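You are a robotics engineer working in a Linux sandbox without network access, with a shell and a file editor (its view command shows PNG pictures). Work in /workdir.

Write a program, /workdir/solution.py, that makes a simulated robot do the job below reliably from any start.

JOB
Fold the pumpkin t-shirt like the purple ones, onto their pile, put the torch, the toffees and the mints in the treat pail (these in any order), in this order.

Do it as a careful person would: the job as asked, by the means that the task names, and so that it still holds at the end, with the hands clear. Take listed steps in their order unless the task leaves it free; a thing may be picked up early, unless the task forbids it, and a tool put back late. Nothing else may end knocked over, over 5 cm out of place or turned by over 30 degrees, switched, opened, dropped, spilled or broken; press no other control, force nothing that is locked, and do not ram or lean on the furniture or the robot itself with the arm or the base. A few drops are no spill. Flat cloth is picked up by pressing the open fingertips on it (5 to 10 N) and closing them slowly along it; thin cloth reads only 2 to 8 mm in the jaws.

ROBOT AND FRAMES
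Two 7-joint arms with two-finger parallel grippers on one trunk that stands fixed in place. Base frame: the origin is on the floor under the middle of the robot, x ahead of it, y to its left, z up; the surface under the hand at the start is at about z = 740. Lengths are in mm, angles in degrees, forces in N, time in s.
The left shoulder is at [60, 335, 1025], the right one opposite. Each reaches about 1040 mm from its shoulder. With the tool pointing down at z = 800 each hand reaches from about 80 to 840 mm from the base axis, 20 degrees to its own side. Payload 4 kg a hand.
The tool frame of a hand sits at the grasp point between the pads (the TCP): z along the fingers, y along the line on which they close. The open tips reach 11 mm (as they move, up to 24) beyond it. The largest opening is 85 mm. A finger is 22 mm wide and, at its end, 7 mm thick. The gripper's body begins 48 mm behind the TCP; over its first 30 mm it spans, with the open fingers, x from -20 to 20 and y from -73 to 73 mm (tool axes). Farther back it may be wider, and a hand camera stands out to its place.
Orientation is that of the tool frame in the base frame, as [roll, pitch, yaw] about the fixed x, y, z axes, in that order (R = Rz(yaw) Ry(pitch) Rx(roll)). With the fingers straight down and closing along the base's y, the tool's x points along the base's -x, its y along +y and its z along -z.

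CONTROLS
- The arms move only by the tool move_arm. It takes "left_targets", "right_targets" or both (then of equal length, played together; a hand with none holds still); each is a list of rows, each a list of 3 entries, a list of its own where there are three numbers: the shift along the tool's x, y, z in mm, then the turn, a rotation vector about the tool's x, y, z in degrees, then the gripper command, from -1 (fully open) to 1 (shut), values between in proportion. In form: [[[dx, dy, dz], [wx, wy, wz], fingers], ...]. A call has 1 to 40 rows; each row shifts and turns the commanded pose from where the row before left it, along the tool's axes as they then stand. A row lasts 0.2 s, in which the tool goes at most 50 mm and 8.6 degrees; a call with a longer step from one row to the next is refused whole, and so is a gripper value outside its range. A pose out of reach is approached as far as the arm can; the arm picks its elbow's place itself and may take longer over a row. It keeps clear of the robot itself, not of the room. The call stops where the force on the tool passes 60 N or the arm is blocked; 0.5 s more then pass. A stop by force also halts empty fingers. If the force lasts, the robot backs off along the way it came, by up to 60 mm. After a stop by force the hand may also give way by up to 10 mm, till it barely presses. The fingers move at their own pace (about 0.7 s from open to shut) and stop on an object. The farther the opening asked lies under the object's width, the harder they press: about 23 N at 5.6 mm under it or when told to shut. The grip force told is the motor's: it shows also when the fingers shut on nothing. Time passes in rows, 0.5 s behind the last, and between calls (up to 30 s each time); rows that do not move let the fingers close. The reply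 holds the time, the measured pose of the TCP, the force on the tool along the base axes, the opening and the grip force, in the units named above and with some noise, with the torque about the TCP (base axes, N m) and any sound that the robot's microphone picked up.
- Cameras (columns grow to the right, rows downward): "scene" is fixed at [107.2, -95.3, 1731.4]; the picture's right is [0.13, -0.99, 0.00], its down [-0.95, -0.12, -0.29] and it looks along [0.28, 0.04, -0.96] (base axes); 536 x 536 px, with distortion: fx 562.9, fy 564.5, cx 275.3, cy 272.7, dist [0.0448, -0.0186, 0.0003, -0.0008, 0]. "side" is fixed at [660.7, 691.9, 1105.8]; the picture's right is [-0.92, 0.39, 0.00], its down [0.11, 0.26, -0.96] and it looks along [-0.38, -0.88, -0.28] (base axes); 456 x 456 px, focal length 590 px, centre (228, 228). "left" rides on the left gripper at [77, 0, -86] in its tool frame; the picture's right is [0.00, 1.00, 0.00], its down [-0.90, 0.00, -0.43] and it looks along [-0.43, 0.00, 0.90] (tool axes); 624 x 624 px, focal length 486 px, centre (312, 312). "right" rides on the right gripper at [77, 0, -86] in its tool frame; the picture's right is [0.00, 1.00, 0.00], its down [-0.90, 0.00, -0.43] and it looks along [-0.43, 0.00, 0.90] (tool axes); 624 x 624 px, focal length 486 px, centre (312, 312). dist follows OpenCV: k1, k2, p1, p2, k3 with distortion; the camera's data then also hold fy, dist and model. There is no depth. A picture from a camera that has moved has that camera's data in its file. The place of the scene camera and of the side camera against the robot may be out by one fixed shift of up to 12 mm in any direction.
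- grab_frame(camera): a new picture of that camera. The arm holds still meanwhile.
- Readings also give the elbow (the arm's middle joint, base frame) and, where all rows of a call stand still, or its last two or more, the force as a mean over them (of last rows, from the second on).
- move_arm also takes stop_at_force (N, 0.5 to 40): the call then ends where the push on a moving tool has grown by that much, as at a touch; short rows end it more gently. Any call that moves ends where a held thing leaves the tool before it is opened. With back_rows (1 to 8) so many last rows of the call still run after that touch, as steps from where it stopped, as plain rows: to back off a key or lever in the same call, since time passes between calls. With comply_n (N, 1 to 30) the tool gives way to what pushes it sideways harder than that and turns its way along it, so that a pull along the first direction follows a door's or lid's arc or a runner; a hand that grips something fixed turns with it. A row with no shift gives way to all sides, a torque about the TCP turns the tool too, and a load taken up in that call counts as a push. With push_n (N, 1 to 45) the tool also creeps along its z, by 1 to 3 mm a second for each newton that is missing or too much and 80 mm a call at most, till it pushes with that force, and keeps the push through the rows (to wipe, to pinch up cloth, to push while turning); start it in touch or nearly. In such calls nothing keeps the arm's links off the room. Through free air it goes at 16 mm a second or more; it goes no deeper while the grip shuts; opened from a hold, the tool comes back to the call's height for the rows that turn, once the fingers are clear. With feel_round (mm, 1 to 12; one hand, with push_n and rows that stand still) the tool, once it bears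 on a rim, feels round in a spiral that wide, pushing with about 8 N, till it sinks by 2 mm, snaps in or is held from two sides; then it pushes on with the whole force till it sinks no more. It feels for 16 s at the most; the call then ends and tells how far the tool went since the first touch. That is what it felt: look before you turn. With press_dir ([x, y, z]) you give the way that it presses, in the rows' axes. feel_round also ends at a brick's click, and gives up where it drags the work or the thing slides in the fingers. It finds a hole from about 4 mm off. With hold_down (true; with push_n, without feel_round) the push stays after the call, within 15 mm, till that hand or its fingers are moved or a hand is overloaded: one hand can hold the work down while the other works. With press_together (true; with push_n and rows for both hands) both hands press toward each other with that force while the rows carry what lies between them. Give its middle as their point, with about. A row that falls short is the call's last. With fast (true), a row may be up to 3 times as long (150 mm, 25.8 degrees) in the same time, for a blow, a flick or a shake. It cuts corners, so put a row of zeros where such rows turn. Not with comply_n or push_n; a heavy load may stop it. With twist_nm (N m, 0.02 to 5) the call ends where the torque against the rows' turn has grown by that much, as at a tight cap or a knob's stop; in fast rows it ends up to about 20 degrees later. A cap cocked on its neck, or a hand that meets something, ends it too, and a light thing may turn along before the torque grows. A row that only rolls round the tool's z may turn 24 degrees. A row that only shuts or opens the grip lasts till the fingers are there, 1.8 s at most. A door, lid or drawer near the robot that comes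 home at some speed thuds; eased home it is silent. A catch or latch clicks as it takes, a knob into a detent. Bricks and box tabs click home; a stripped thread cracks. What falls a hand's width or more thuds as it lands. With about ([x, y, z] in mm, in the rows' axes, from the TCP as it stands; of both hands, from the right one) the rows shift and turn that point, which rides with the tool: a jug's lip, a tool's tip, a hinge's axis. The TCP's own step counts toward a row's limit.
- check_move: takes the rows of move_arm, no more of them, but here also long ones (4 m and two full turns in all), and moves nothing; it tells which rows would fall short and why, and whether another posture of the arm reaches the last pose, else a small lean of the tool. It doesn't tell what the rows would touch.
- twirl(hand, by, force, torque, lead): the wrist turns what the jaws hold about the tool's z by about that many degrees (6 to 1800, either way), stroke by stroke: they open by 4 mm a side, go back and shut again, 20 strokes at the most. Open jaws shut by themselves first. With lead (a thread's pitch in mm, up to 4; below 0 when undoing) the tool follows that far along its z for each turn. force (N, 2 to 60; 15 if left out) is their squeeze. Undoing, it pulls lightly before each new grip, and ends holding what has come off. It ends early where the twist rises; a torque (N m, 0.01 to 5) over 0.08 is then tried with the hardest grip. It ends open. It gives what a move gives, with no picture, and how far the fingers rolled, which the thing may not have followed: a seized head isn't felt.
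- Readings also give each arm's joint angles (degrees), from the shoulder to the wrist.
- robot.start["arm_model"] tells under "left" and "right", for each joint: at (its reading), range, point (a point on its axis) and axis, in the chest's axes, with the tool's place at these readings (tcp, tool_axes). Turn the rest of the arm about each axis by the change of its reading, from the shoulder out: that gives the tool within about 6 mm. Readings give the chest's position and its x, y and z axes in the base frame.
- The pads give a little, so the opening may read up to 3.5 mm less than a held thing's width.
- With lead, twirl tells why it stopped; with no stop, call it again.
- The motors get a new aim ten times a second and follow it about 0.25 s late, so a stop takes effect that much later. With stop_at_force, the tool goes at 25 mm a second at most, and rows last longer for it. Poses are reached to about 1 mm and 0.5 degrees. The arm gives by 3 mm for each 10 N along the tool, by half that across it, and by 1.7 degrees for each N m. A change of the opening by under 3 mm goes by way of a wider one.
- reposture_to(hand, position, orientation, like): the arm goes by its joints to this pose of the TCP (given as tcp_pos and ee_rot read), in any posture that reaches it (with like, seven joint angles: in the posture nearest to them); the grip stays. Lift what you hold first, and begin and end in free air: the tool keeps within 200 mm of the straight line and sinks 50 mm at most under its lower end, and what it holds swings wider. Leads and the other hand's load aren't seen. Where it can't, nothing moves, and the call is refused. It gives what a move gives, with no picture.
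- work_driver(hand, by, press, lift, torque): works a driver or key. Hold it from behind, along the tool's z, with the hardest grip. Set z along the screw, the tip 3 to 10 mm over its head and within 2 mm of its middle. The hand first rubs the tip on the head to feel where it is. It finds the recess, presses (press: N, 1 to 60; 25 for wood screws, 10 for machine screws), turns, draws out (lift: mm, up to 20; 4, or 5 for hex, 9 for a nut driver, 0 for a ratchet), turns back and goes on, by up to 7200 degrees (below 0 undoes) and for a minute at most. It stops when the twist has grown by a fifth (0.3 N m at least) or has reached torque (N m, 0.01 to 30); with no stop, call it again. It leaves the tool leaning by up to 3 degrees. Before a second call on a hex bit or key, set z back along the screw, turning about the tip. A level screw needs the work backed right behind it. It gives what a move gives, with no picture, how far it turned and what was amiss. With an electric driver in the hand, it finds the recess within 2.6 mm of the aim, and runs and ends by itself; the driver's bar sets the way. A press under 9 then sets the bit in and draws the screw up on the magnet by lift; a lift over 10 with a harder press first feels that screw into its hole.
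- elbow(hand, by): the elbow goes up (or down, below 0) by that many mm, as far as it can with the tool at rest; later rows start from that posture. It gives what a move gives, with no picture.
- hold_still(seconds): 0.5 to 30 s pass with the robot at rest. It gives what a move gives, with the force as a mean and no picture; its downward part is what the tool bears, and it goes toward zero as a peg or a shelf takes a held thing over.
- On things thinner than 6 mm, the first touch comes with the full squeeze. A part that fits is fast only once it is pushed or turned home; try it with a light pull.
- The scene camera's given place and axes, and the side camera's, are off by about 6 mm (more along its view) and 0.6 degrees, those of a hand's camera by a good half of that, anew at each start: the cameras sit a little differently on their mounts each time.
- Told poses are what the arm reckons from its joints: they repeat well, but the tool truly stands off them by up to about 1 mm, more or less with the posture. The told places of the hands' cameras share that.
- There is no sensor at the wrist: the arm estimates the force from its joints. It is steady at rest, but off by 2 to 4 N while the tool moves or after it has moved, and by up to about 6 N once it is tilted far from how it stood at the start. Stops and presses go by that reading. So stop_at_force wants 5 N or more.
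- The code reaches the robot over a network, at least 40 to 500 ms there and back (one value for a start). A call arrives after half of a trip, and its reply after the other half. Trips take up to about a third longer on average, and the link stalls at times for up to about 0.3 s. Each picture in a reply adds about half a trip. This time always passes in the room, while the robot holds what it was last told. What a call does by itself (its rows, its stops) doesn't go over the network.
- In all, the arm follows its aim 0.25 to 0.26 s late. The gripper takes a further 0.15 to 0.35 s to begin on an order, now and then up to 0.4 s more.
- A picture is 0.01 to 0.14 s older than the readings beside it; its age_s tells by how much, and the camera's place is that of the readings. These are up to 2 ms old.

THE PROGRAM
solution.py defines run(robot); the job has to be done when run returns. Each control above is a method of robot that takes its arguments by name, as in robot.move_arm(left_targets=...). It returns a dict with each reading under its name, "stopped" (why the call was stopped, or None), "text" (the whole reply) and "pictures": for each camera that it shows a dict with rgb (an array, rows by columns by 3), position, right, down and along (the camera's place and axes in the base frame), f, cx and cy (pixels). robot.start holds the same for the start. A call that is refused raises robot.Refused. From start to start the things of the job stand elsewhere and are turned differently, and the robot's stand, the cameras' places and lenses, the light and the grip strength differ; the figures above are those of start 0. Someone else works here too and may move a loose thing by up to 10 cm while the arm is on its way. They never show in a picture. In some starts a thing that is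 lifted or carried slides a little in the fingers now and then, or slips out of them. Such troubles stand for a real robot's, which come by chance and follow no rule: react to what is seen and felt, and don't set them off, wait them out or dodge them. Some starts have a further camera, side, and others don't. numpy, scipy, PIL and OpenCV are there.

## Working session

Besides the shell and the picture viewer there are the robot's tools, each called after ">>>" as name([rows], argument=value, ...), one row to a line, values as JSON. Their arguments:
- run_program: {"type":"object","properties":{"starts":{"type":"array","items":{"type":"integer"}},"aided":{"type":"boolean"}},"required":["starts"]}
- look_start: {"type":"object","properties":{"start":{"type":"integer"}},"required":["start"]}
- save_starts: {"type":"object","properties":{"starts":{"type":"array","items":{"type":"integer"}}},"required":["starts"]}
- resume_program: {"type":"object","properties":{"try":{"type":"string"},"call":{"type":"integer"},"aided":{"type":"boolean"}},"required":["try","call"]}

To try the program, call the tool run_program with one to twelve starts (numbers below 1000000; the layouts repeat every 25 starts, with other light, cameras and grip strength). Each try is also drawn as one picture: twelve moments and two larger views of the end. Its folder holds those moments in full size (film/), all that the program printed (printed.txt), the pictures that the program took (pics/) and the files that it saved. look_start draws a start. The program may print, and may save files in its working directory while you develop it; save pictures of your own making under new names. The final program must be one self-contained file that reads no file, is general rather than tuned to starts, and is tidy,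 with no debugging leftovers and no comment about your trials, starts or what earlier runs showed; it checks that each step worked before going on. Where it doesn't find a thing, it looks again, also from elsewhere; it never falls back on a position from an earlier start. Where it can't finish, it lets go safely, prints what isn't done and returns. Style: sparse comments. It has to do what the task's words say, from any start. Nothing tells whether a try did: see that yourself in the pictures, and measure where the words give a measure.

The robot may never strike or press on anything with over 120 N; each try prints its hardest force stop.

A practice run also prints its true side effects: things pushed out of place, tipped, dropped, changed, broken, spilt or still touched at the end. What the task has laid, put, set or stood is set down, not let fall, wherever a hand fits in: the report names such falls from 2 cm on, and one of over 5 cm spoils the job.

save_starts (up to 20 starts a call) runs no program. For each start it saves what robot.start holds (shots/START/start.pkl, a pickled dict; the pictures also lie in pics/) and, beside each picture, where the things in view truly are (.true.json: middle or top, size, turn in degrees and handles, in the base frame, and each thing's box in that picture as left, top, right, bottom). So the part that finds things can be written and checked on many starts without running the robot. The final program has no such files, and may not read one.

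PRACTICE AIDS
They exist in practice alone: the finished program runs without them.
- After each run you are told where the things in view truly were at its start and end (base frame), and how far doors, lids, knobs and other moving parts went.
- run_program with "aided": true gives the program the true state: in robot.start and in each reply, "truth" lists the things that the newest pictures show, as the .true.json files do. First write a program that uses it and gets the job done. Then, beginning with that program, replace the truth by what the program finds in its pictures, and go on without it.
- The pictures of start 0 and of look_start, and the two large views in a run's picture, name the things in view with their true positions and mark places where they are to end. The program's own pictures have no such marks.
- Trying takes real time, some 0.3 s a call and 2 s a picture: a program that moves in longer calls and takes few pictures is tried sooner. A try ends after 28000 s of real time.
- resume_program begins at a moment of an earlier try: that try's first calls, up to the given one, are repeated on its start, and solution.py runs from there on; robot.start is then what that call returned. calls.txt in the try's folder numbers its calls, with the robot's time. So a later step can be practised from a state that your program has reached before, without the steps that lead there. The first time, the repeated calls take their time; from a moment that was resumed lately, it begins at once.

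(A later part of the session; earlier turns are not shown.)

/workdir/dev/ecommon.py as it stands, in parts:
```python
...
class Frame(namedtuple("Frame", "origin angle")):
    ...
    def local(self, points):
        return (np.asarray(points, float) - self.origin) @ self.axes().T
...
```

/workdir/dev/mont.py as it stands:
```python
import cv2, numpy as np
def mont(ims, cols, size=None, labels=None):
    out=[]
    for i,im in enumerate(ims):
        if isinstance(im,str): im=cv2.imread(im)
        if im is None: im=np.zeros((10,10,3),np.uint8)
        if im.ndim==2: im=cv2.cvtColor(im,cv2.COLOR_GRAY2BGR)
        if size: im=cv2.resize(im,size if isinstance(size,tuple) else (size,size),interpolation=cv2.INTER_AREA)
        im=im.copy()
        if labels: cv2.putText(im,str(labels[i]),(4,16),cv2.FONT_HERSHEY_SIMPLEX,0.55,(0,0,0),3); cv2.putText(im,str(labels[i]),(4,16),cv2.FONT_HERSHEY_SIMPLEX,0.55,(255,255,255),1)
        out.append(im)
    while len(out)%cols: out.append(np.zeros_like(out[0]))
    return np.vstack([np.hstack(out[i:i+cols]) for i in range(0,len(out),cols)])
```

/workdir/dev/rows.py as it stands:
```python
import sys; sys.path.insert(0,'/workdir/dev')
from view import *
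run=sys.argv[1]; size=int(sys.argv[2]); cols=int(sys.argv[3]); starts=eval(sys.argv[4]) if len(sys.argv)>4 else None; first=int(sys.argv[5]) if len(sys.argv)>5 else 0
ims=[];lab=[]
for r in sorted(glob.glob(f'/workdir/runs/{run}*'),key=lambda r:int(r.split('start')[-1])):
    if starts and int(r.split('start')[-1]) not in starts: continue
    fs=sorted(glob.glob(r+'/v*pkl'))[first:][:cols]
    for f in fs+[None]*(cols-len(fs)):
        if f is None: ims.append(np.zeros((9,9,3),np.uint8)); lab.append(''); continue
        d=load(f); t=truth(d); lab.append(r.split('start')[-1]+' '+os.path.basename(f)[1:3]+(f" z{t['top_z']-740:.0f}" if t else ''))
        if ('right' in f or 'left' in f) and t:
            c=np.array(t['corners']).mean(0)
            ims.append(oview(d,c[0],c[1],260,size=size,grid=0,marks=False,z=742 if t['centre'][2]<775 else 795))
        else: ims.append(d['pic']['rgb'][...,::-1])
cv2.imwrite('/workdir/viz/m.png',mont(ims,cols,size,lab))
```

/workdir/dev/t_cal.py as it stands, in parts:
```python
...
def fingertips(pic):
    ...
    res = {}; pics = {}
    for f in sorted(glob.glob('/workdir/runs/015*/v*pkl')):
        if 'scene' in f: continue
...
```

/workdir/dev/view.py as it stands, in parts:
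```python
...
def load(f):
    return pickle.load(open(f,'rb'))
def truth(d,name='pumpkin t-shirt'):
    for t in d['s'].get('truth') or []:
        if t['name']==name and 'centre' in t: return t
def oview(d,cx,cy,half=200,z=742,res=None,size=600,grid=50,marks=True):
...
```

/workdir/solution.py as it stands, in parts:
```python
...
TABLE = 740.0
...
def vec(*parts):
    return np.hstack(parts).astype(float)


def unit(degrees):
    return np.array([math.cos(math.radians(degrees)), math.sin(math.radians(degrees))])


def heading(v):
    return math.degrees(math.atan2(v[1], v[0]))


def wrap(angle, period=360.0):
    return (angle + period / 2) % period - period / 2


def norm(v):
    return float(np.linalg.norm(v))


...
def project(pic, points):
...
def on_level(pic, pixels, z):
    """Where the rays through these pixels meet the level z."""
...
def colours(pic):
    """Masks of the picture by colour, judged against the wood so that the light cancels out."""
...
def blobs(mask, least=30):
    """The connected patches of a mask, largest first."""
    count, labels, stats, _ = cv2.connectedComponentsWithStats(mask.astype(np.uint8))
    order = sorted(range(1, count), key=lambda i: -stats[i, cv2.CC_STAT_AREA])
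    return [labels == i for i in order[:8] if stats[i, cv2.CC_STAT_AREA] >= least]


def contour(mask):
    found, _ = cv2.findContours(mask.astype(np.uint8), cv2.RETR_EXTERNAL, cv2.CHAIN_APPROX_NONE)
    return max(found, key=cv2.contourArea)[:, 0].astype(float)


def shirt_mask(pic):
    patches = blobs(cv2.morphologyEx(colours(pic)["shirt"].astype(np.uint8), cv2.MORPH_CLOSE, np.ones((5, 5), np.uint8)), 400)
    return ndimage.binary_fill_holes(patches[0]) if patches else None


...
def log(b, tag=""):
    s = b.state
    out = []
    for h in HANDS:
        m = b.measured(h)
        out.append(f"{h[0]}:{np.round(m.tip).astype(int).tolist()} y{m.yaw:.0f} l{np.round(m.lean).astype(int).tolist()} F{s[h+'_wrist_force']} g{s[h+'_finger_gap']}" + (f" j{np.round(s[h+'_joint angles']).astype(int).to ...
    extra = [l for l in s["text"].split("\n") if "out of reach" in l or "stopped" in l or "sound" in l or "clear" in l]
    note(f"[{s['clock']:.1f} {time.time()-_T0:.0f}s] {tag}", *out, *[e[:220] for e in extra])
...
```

```bash
cd /workdir; cat > dev/t_fit.py <<'EOF'
import sys,os,glob,pickle,json; os.chdir('/tmp'); sys.path.insert(0,'/workdir'); sys.path.insert(0,'/workdir/dev')
from solution import *
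from mont import mont
res, pics = pickle.load(open('/tmp/cal.pkl','rb'))
def corrected(pic, tips):
    (u0, v0), (u1, v1) = tips
    roll = math.atan2(v1 - v0, u1 - u0)
    c, s = math.cos(roll), math.sin(roll)
    right, down = c * pic["right"] - s * pic["down"], s * pic["right"] + c * pic["down"]
    scale = 85.2 / math.hypot(u1 - u0, v1 - v0)
    seen = scale * (((u0 + u1) / 2 - pic["cx"]) * right + ((v0 + v1) / 2 - pic["cy"]) * down + pic["f"] * pic["along"])
    return {**pic, "right": right, "down": down, "position": pic["position"] + 19.4 * pic["down"] + 116.5 * pic["along"] - seen}
def rings(*parts):
    return np.array([vec(r * unit(a), z) for r, z in parts for a in range(0, 360, 10)])
def brick(a, b, c):
    return np.array([(x * a / 2, y * b / 2, z * c) for x in (1, -1) for y in (1, -1) for z in (0, 1)])
SH = {"toffees": rings((24, 0), (24, 30)), "mints": brick(55, 36, 24), "torch": rings((20, 0), (20, 22), (14.5, 85)), "pail": rings((65, 0), (75, 100))}
WAYS = np.array([unit(a) for a in range(0, 360, 15)])
def fit(pic, mask, shape, turns=(0,)):
    edge = contour(mask); want = (edge @ WAYS.T).max(0) + 0.5
    def misfit(q):
        pts = Rot.from_euler("z", q[2], degrees=True).apply(shape) + vec(q[:2], TABLE)
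        return (project(pic, pts) @ WAYS.T).max(0) - want + q[3]
    start = on_level(pic, edge.mean(0), TABLE + shape[:, 2].mean())[0]
    best = min((optimize.least_squares(misfit, vec(start, t, 0), loss="soft_l1", x_scale=[1,1,2,1]) for t in turns), key=lambda r: r.cost)
    return best.x, np.sqrt(np.mean(best.fun ** 2))
rows = []
for k, L in pics.items():
    tips = np.median(res[k], 0).reshape(2, 3)[:, :2]
    for pic, T in L:
        for t in T:
            n = t['name'].split()[-1]
            if n not in SH or 'centre' not in t: continue
            x0, y0, x1, y1 = t['box']
            if min(x0, y0) < 4 or x1 > 620 or y1 > 385: continue
            m = colours(pic)[n]
            m = cv2.morphologyEx(m.astype(np.uint8), cv2.MORPH_CLOSE, np.ones((7, 7), np.uint8))
            B = blobs(m)
            if not B: print('miss', k, n); continue
            tt = (0, 45, 90, 135) if n == 'mints' else (0,)
            a, ra = fit(pic, B[0], SH[n], tt); c, rc = fit(corrected(pic, tips), B[0], SH[n], tt)
            d = norm(pic['position'] - t['centre'])
            rows.append((n, d, *(a[:2] - t['centre'][:2]), *(c[:2] - t['centre'][:2]), c[3], rc, wrap(c[2] - t['yaw'], 180)))
            if norm(c[:2] - t['centre'][:2]) > 6 or rc > 1.5: print(k, n, np.round(rows[-1][1:], 1))
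for n in SH:
    R = np.array([r[1:] for r in rows if r[0] == n])
    print(n, len(R), 'median', np.round(np.median(R, 0), 1), 'mad', np.round(1.48 * np.median(abs(R - np.median(R, 0)), 0), 1))
EOF
python3 dev/t_fit.py
```

```text
Traceback (most recent call last):
  File "/workdir/dev/t_fit.py", line 34, in <module>
    x0, y0, x1, y1 = t['box']
                     ~^^^^^^^
KeyError: 'box'
```

```bash
cd /workdir; sed -i "s/            x0, y0, x1, y1 = t\['box'\]/            pp = project(pic, SH[n] + vec(t['centre'][:2], 740)); (x0, y0), (x1, y1) = pp.min(0), pp.max(0)/" dev/t_fit.py; python3 dev/t_fit.py
```

```text
('015_start800', 'left') toffees [ 3.072e+02  3.000e+00 -1.000e+00  1.300e+00  1.000e-01 -4.900e+00
  2.400e+00  8.080e+01]
('015_start807', 'left') torch [ 5.865e+02 -5.700e+00  2.000e-01  1.000e-01 -6.000e-01 -4.700e+00
  3.700e+00  1.560e+01]
('015_start807', 'left') toffees [606.2  -9.4  -6.3  -4.7  -7.2  -2.7   1.3   4. ]
('015_start807', 'left') mints [676.2  -5.5  -4.6  -2.   -4.4  -2.4   2.   -2.2]
('015_start807', 'left') mints [ 4.401e+02 -3.900e+00 -1.040e+01  3.000e-01 -4.100e+00 -2.000e+00
  2.300e+00 -1.200e+00]
('015_start809', 'left') torch [ 5.797e+02 -1.100e+00 -4.000e-01  1.700e+00  2.000e+00 -1.700e+00
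  1.600e+00 -1.300e+01]
('015_start810', 'left') torch [607.7   5.6   5.5   5.5   2.8  -1.3   2.1   7.3]
('015_start810', 'left') toffees [621.5   3.2   0.9   1.8  -1.2  -3.8   1.6  70.1]
('015_start810', 'left') mints [677.2   2.9   1.2   2.9  -2.3  -4.7   3.    4.2]
('015_start811', 'left') mints [328.8  -3.7  -7.9  -1.9  -3.5  -7.5   3.4  -0.6]
(1, 'left') toffees [474.1  -4.9   2.   -0.9  -1.2  -2.8   1.5 -31. ]
(3, 'left') toffees [375.4   2.2   1.7   2.    1.8  -3.5   1.8  63.8]
(12, 'right') toffees [443.    3.6   4.3   4.8   4.1  -2.1   1.   42.6]
(17, 'left') pail [ 3.396e+02 -2.100e+00 -2.700e+00 -3.000e-01 -1.200e+00 -6.000e-01
  3.100e+00  1.180e+01]
(22, 'left') torch [375.4  -2.4   1.1  -1.6   1.2  -1.5   1.9 -66. ]
toffees 43 median [ 4.508e+02  1.800e+00  2.000e-01  1.300e+00  3.000e-01 -2.100e+00
  1.000e+00  3.250e+01] mad [130.2   2.9   2.2   1.8   2.2   0.7   0.4  42.6]
mints 45 median [ 4.611e+02  2.000e-01  2.000e-01  6.000e-01 -5.000e-01 -1.900e+00
  7.000e-01 -0.000e+00] mad [124.6   3.1   2.5   1.8   2.3   0.5   0.2   1. ]
torch 39 median [ 4.232e+02 -7.000e-01  0.000e+00 -1.000e-01 -2.000e-01 -4.000e-01
  7.000e-01  7.300e+00] mad [121.    2.    3.    1.5   1.5   0.5   0.3  39.3]
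pail 7 median [ 3.558e+02 -8.000e-01 -6.000e-01  5.000e-01 -2.000e-01 -4.000e-01
  3.000e-01 -6.930e+01] mad [ 0.2  1.3  2.7  1.3  1.5  0.2  0.  28. ]
```

```bash
cd /workdir; python3 - <<'EOF'
import sys; sys.path.insert(0,'/workdir/dev'); sys.path.insert(0,'/workdir')
import os; os.chdir('/tmp')
from solution import *
from view import oview, load, glob, mont
import view
ims=[];lab=[]
for f in sorted(glob.glob('/workdir/runs/015*/v11*pkl')):
    d=load(f); t=view.truth(d); c=vec(t['centre'][:2]); oc=np.array(t['own_corners'])
    th = heading(oc[3] - oc[2]) - 121.6
    loc = lambda x, y: c + x * unit(th) + y * unit(th + 90)
    im=oview(d,c[0],c[1],160,size=500,grid=50)
    px=lambda p:(int((c[1]+160-p[1])/0.64),int((c[0]+160-p[0])/0.64))
    for p,a in ((loc(-49,89),th-44),(loc(78,-84),th)):
        for s in (1,-1):
            q=p+s*20*unit(a+90); cv2.line(im,px(q-11*unit(a)),px(q+11*unit(a)),(0,0,0),2)
    o=on_level(d['pic'],contour(shirt_mask(d['pic'])),742)
    for p in o: cv2.circle(im,px(p),0,(0,255,0))
    ims.append(im); lab.append(f.split('/')[-2][-3:]+f' th{th:.0f}')
cv2.imwrite('/workdir/viz/m.png',mont(ims,3,500,lab))
EOF
```

```text
(no output)
```

View /workdir/viz/m.png

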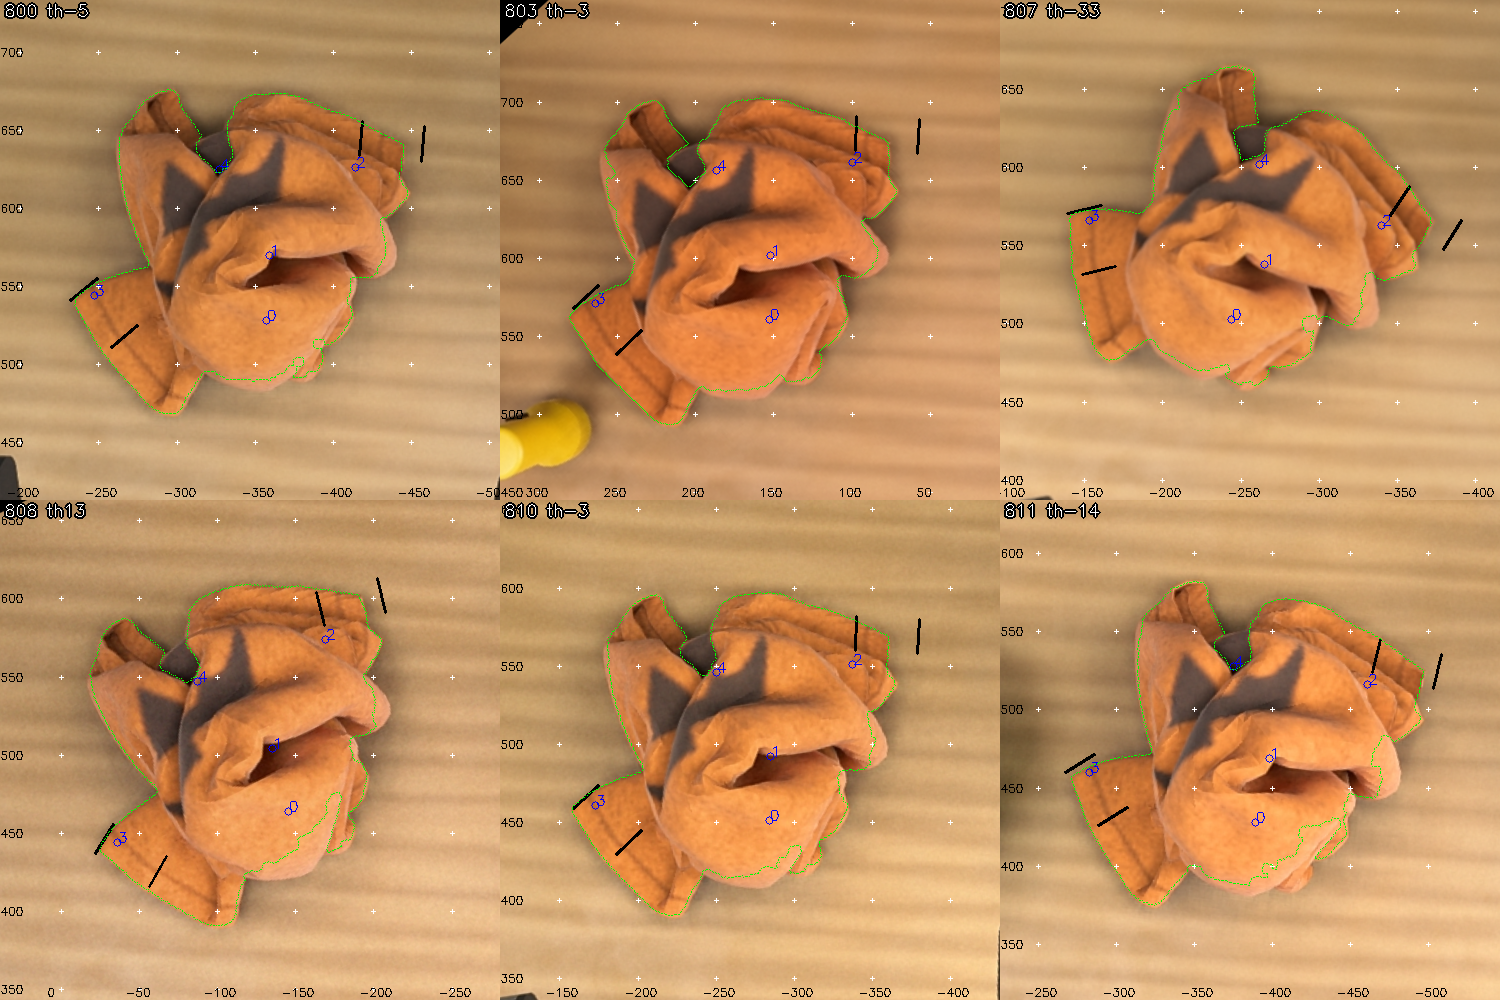

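```bash
cd /workdir; python3 dev/rows.py 013 260 6 "(520,595,670,720,745,770)" 1
```

```text
(no output)
```

View /workdir/viz/m.png

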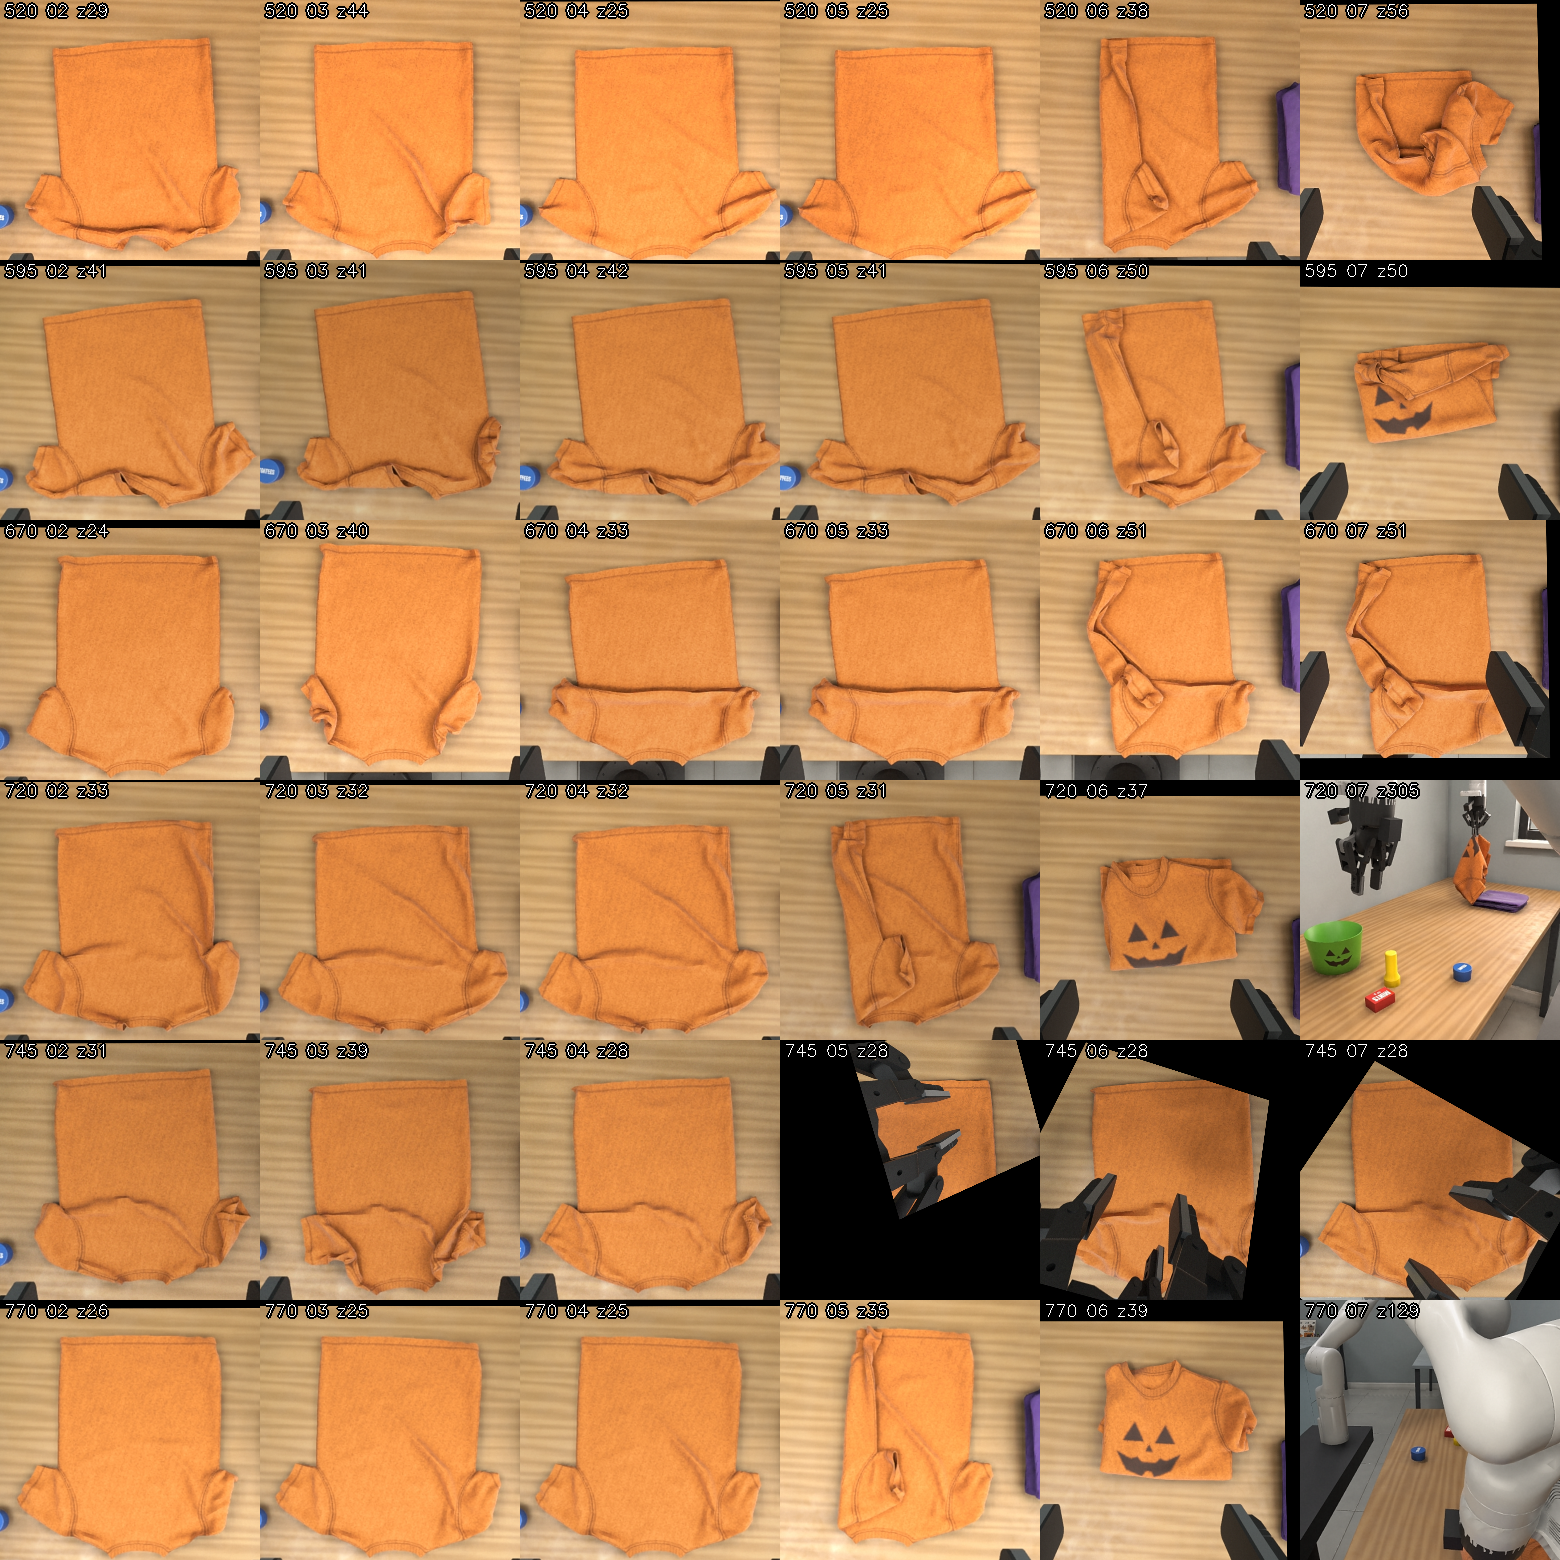

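```bash
cd /workdir; cat > dev/t_col.py <<'EOF'
import sys,os,glob,pickle,json; os.chdir('/tmp'); sys.path.insert(0,'/workdir'); sys.path.insert(0,'/workdir/dev')
from solution import *
def ab(pic):
    rgb = cv2.GaussianBlur(pic["rgb"].astype(np.float32), (0, 0), 0.8)
    red, green, blue = np.moveaxis(np.log(rgb + 4), -1, 0)
    a, b, lit = red - green, green - blue, rgb.max(-1)
    woody = (a > 0.04) & (a < 0.37) & (b > 0.2) & (b < 0.55) & (lit > 70) & (lit < 250)
    a0, b0 = (np.median(a[woody]), np.median(b[woody])) if woody.mean() > 0.01 else (0.22, 0.37)
    return a - a0, b - b0, a0, b0
H = np.zeros((400, 400)); refs = []
for f in sorted(glob.glob('/workdir/runs/015*/v*pkl')):
    d = pickle.load(open(f, 'rb')); a, b, a0, b0 = ab(d['pic']); refs.append((a0, b0))
    m = d['pic']['rgb'].max(-1) > 50
    H += np.histogram2d(b[m], a[m], 400, [[-2, 2], [-2, 2]])[0]
print(np.percentile(refs, [0, 5, 50, 95, 100], axis=0))
im = cv2.applyColorMap((np.log1p(H[::-1]) / np.log1p(H.max()) * 255).astype(np.uint8), cv2.COLORMAP_TURBO)
im = cv2.resize(im, None, fx=3, fy=3, interpolation=cv2.INTER_NEAREST)
for v in np.arange(-2, 2, 0.2):
    p = int((v + 2) * 300)
    cv2.line(im, (p, 0), (p, 1200), (90, 90, 90), 1); cv2.line(im, (0, 1200 - p), (1200, 1200 - p), (90, 90, 90), 1)
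    cv2.putText(im, f'{v:.1f}', (p, 1190), 0, 0.45, (255, 255, 255)); cv2.putText(im, f'{v:.1f}', (0, 1200 - p), 0, 0.45, (255, 255, 255))
cv2.imwrite('/workdir/viz/m.png', im)
EOF
python3 dev/t_col.py
```

```text
[[0.14209461 0.29651928]
 [0.19802248 0.31371939]
 [0.2259295  0.35837483]
 [0.2994079  0.4010253 ]
 [0.32413983 0.40834332]]
```

View /workdir/viz/m.png

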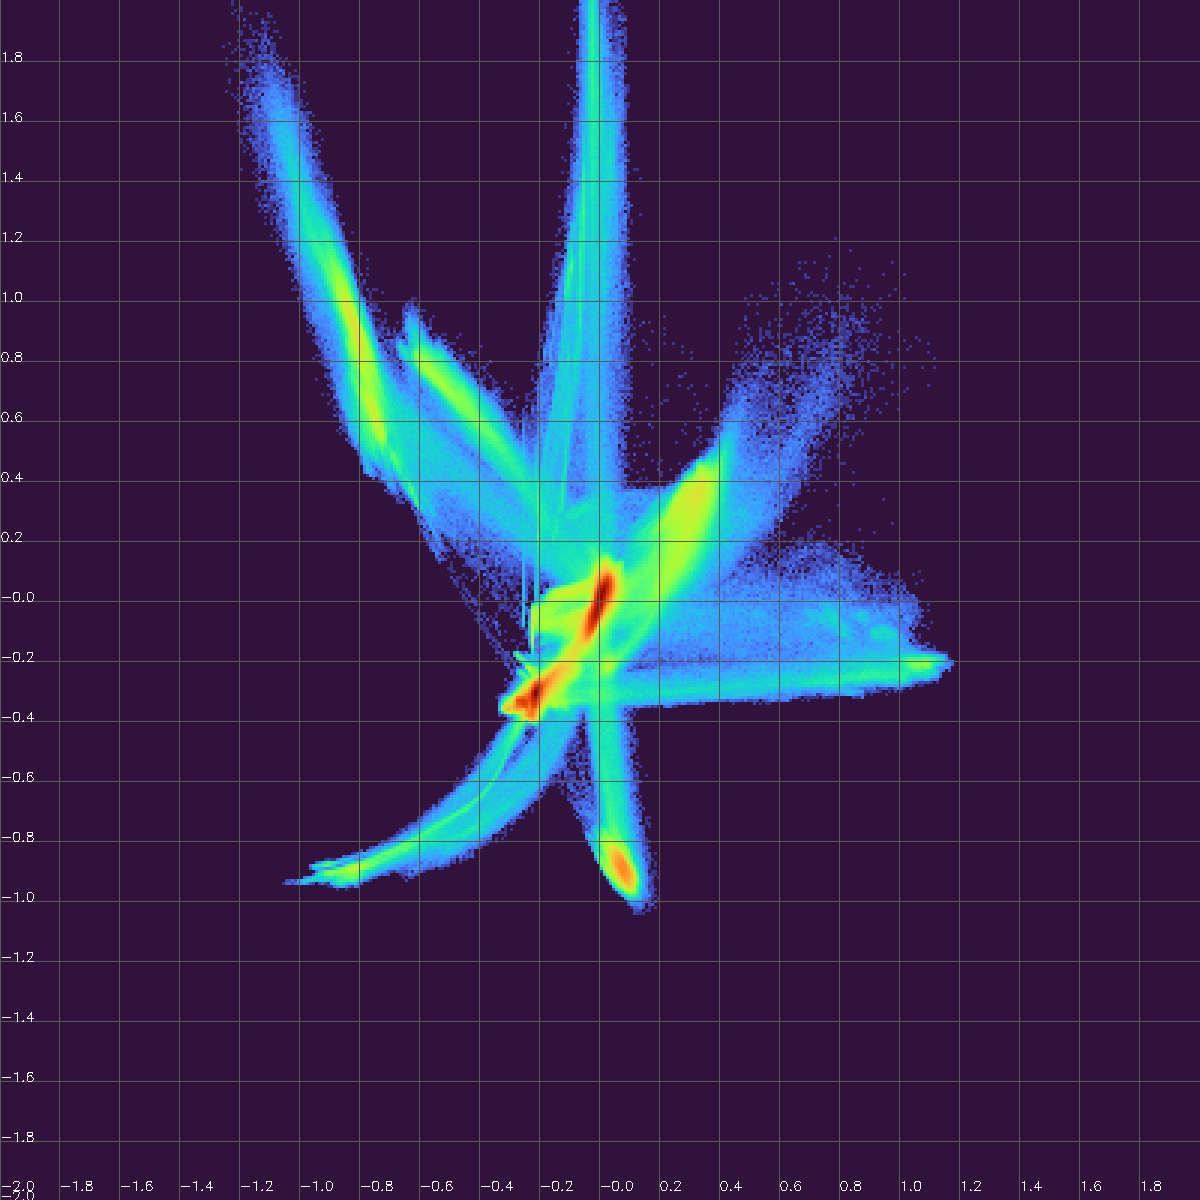

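```bash
cd /workdir; cat > dev/t_sh.py <<'EOF'
import sys,os,glob,pickle,json,time; os.chdir('/tmp'); sys.path.insert(0,'/workdir/dev')
exec(''.join(open(f'/workdir/dev/{n}.py').read() for n in ('p0_head','p1_motion','p2_vision')))
import view
np.set_printoptions(suppress=True, linewidth=200)
def get(f,z=742):
    d=pickle.load(open(f,'rb')); pic={**d['pic'],'hand':True}; t=view.truth(d)
    tips=fingertips(pic)
    if tips: pic=remounted(pic,np.array(tips[0]))
    c=np.array(t['corners']).mean(0)[:2]
    return cloth_in([pic],c,z),t,pic
if __name__=='__main__':
  for f in ['013_start770/v03','013_start670/v02','013_start520/v04','013_start770/v02','013_start545/v01','013_start745/v01']:
    C,t,pic=get(f'/workdir/runs/{f}_right.pkl'); oc=np.array(t['own_corners'])[:,:2]; neck=vec(t['neck'][:2])
    fr=Frame(neck,heading(oc[:2].mean(0)-neck)); o=fr.local(C.outline)
    ts=np.arange(-150,151,10)
    print(f,C.area,C.printed,'hem',np.round(o[abs(o[:,1])<100,0].max()),'tw',np.round([o[:,1].min(),o[:,1].max()]),np.round(fr.local(np.array(t['own_corners'])[:,:2])).tolist())
    print(np.array([o[abs(o[:,1]-k)<1.5,0].min() for k in ts]).round().astype(int))
EOF
python3 dev/t_sh.py
```

```text
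013_start770/v03 145695 0 hem 430.0 tw [-207.  243.] [[421.0, 151.0], [401.0, -151.0], [96.0, -165.0], [92.0, 235.0]]
[ 29  25  22  19  17  13  10   6   3  -3 -10  -5  -1   1   3   3   3   2   0  -4 -10  -7   3   8  14  19  23  27  31  33  34]
013_start670/v02 144539 0 hem 433.0 tw [-195.  220.] [[416.0, 155.0], [421.0, -155.0], [97.0, -145.0], [78.0, 209.0]]
[ 32  32  31  29  23  17  13   9   5  -2  -8  -3   1   2   2   2   3   2  -1  -5 -11  -6   3   8  13  17  23  28  30  33  36]
013_start520/v04 143689 0 hem 421.0 tw [-240.  240.] [[417.0, 157.0], [411.0, -157.0], [101.0, -231.0], [91.0, 239.0]]
[ 42  34  32  29  25  22  17   9   2  -6  -5  -2   0   1   2   1   0  -1  -4  -9 -13  -4   2   4  17  26  21  28  26  30  32]
013_start770/v02 145715 0 hem 435.0 tw [-199.  241.] [[424.0, 149.0], [411.0, -149.0], [105.0, -129.0], [94.0, 235.0]]
[ 33  32  32  30  24  17  12   9   4  -2  -9  -4   0   2   3   3   3   2  -1  -3 -10  -7   4   9  14  19  23  28  33  34  36]
013_start545/v01 98247 428 hem 310.0 tw [-218.  217.] [[246.0, -143.0], [304.0, 143.0], [136.0, 191.0], [121.0, -208.0]]
[ 42  38  33  27  22  16  10   7   3 -10 -11  -6  -4  -2  -2  -2  -1  -2  -3  -5 -12  -6   2   6  14  19  24  28  33  36  41]
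013_start745/v01 97040 0 hem 303.0 tw [-219.  216.] [[242.0, -142.0], [291.0, 142.0], [132.0, 188.0], [107.0, -209.0]]
[ 34  32  31  28  25  22  20  16   7  -3  -6   0   1   2   2   1   0   0  -3  -7 -10  -3   5  10  15  20  24  28  33  37  39]
```

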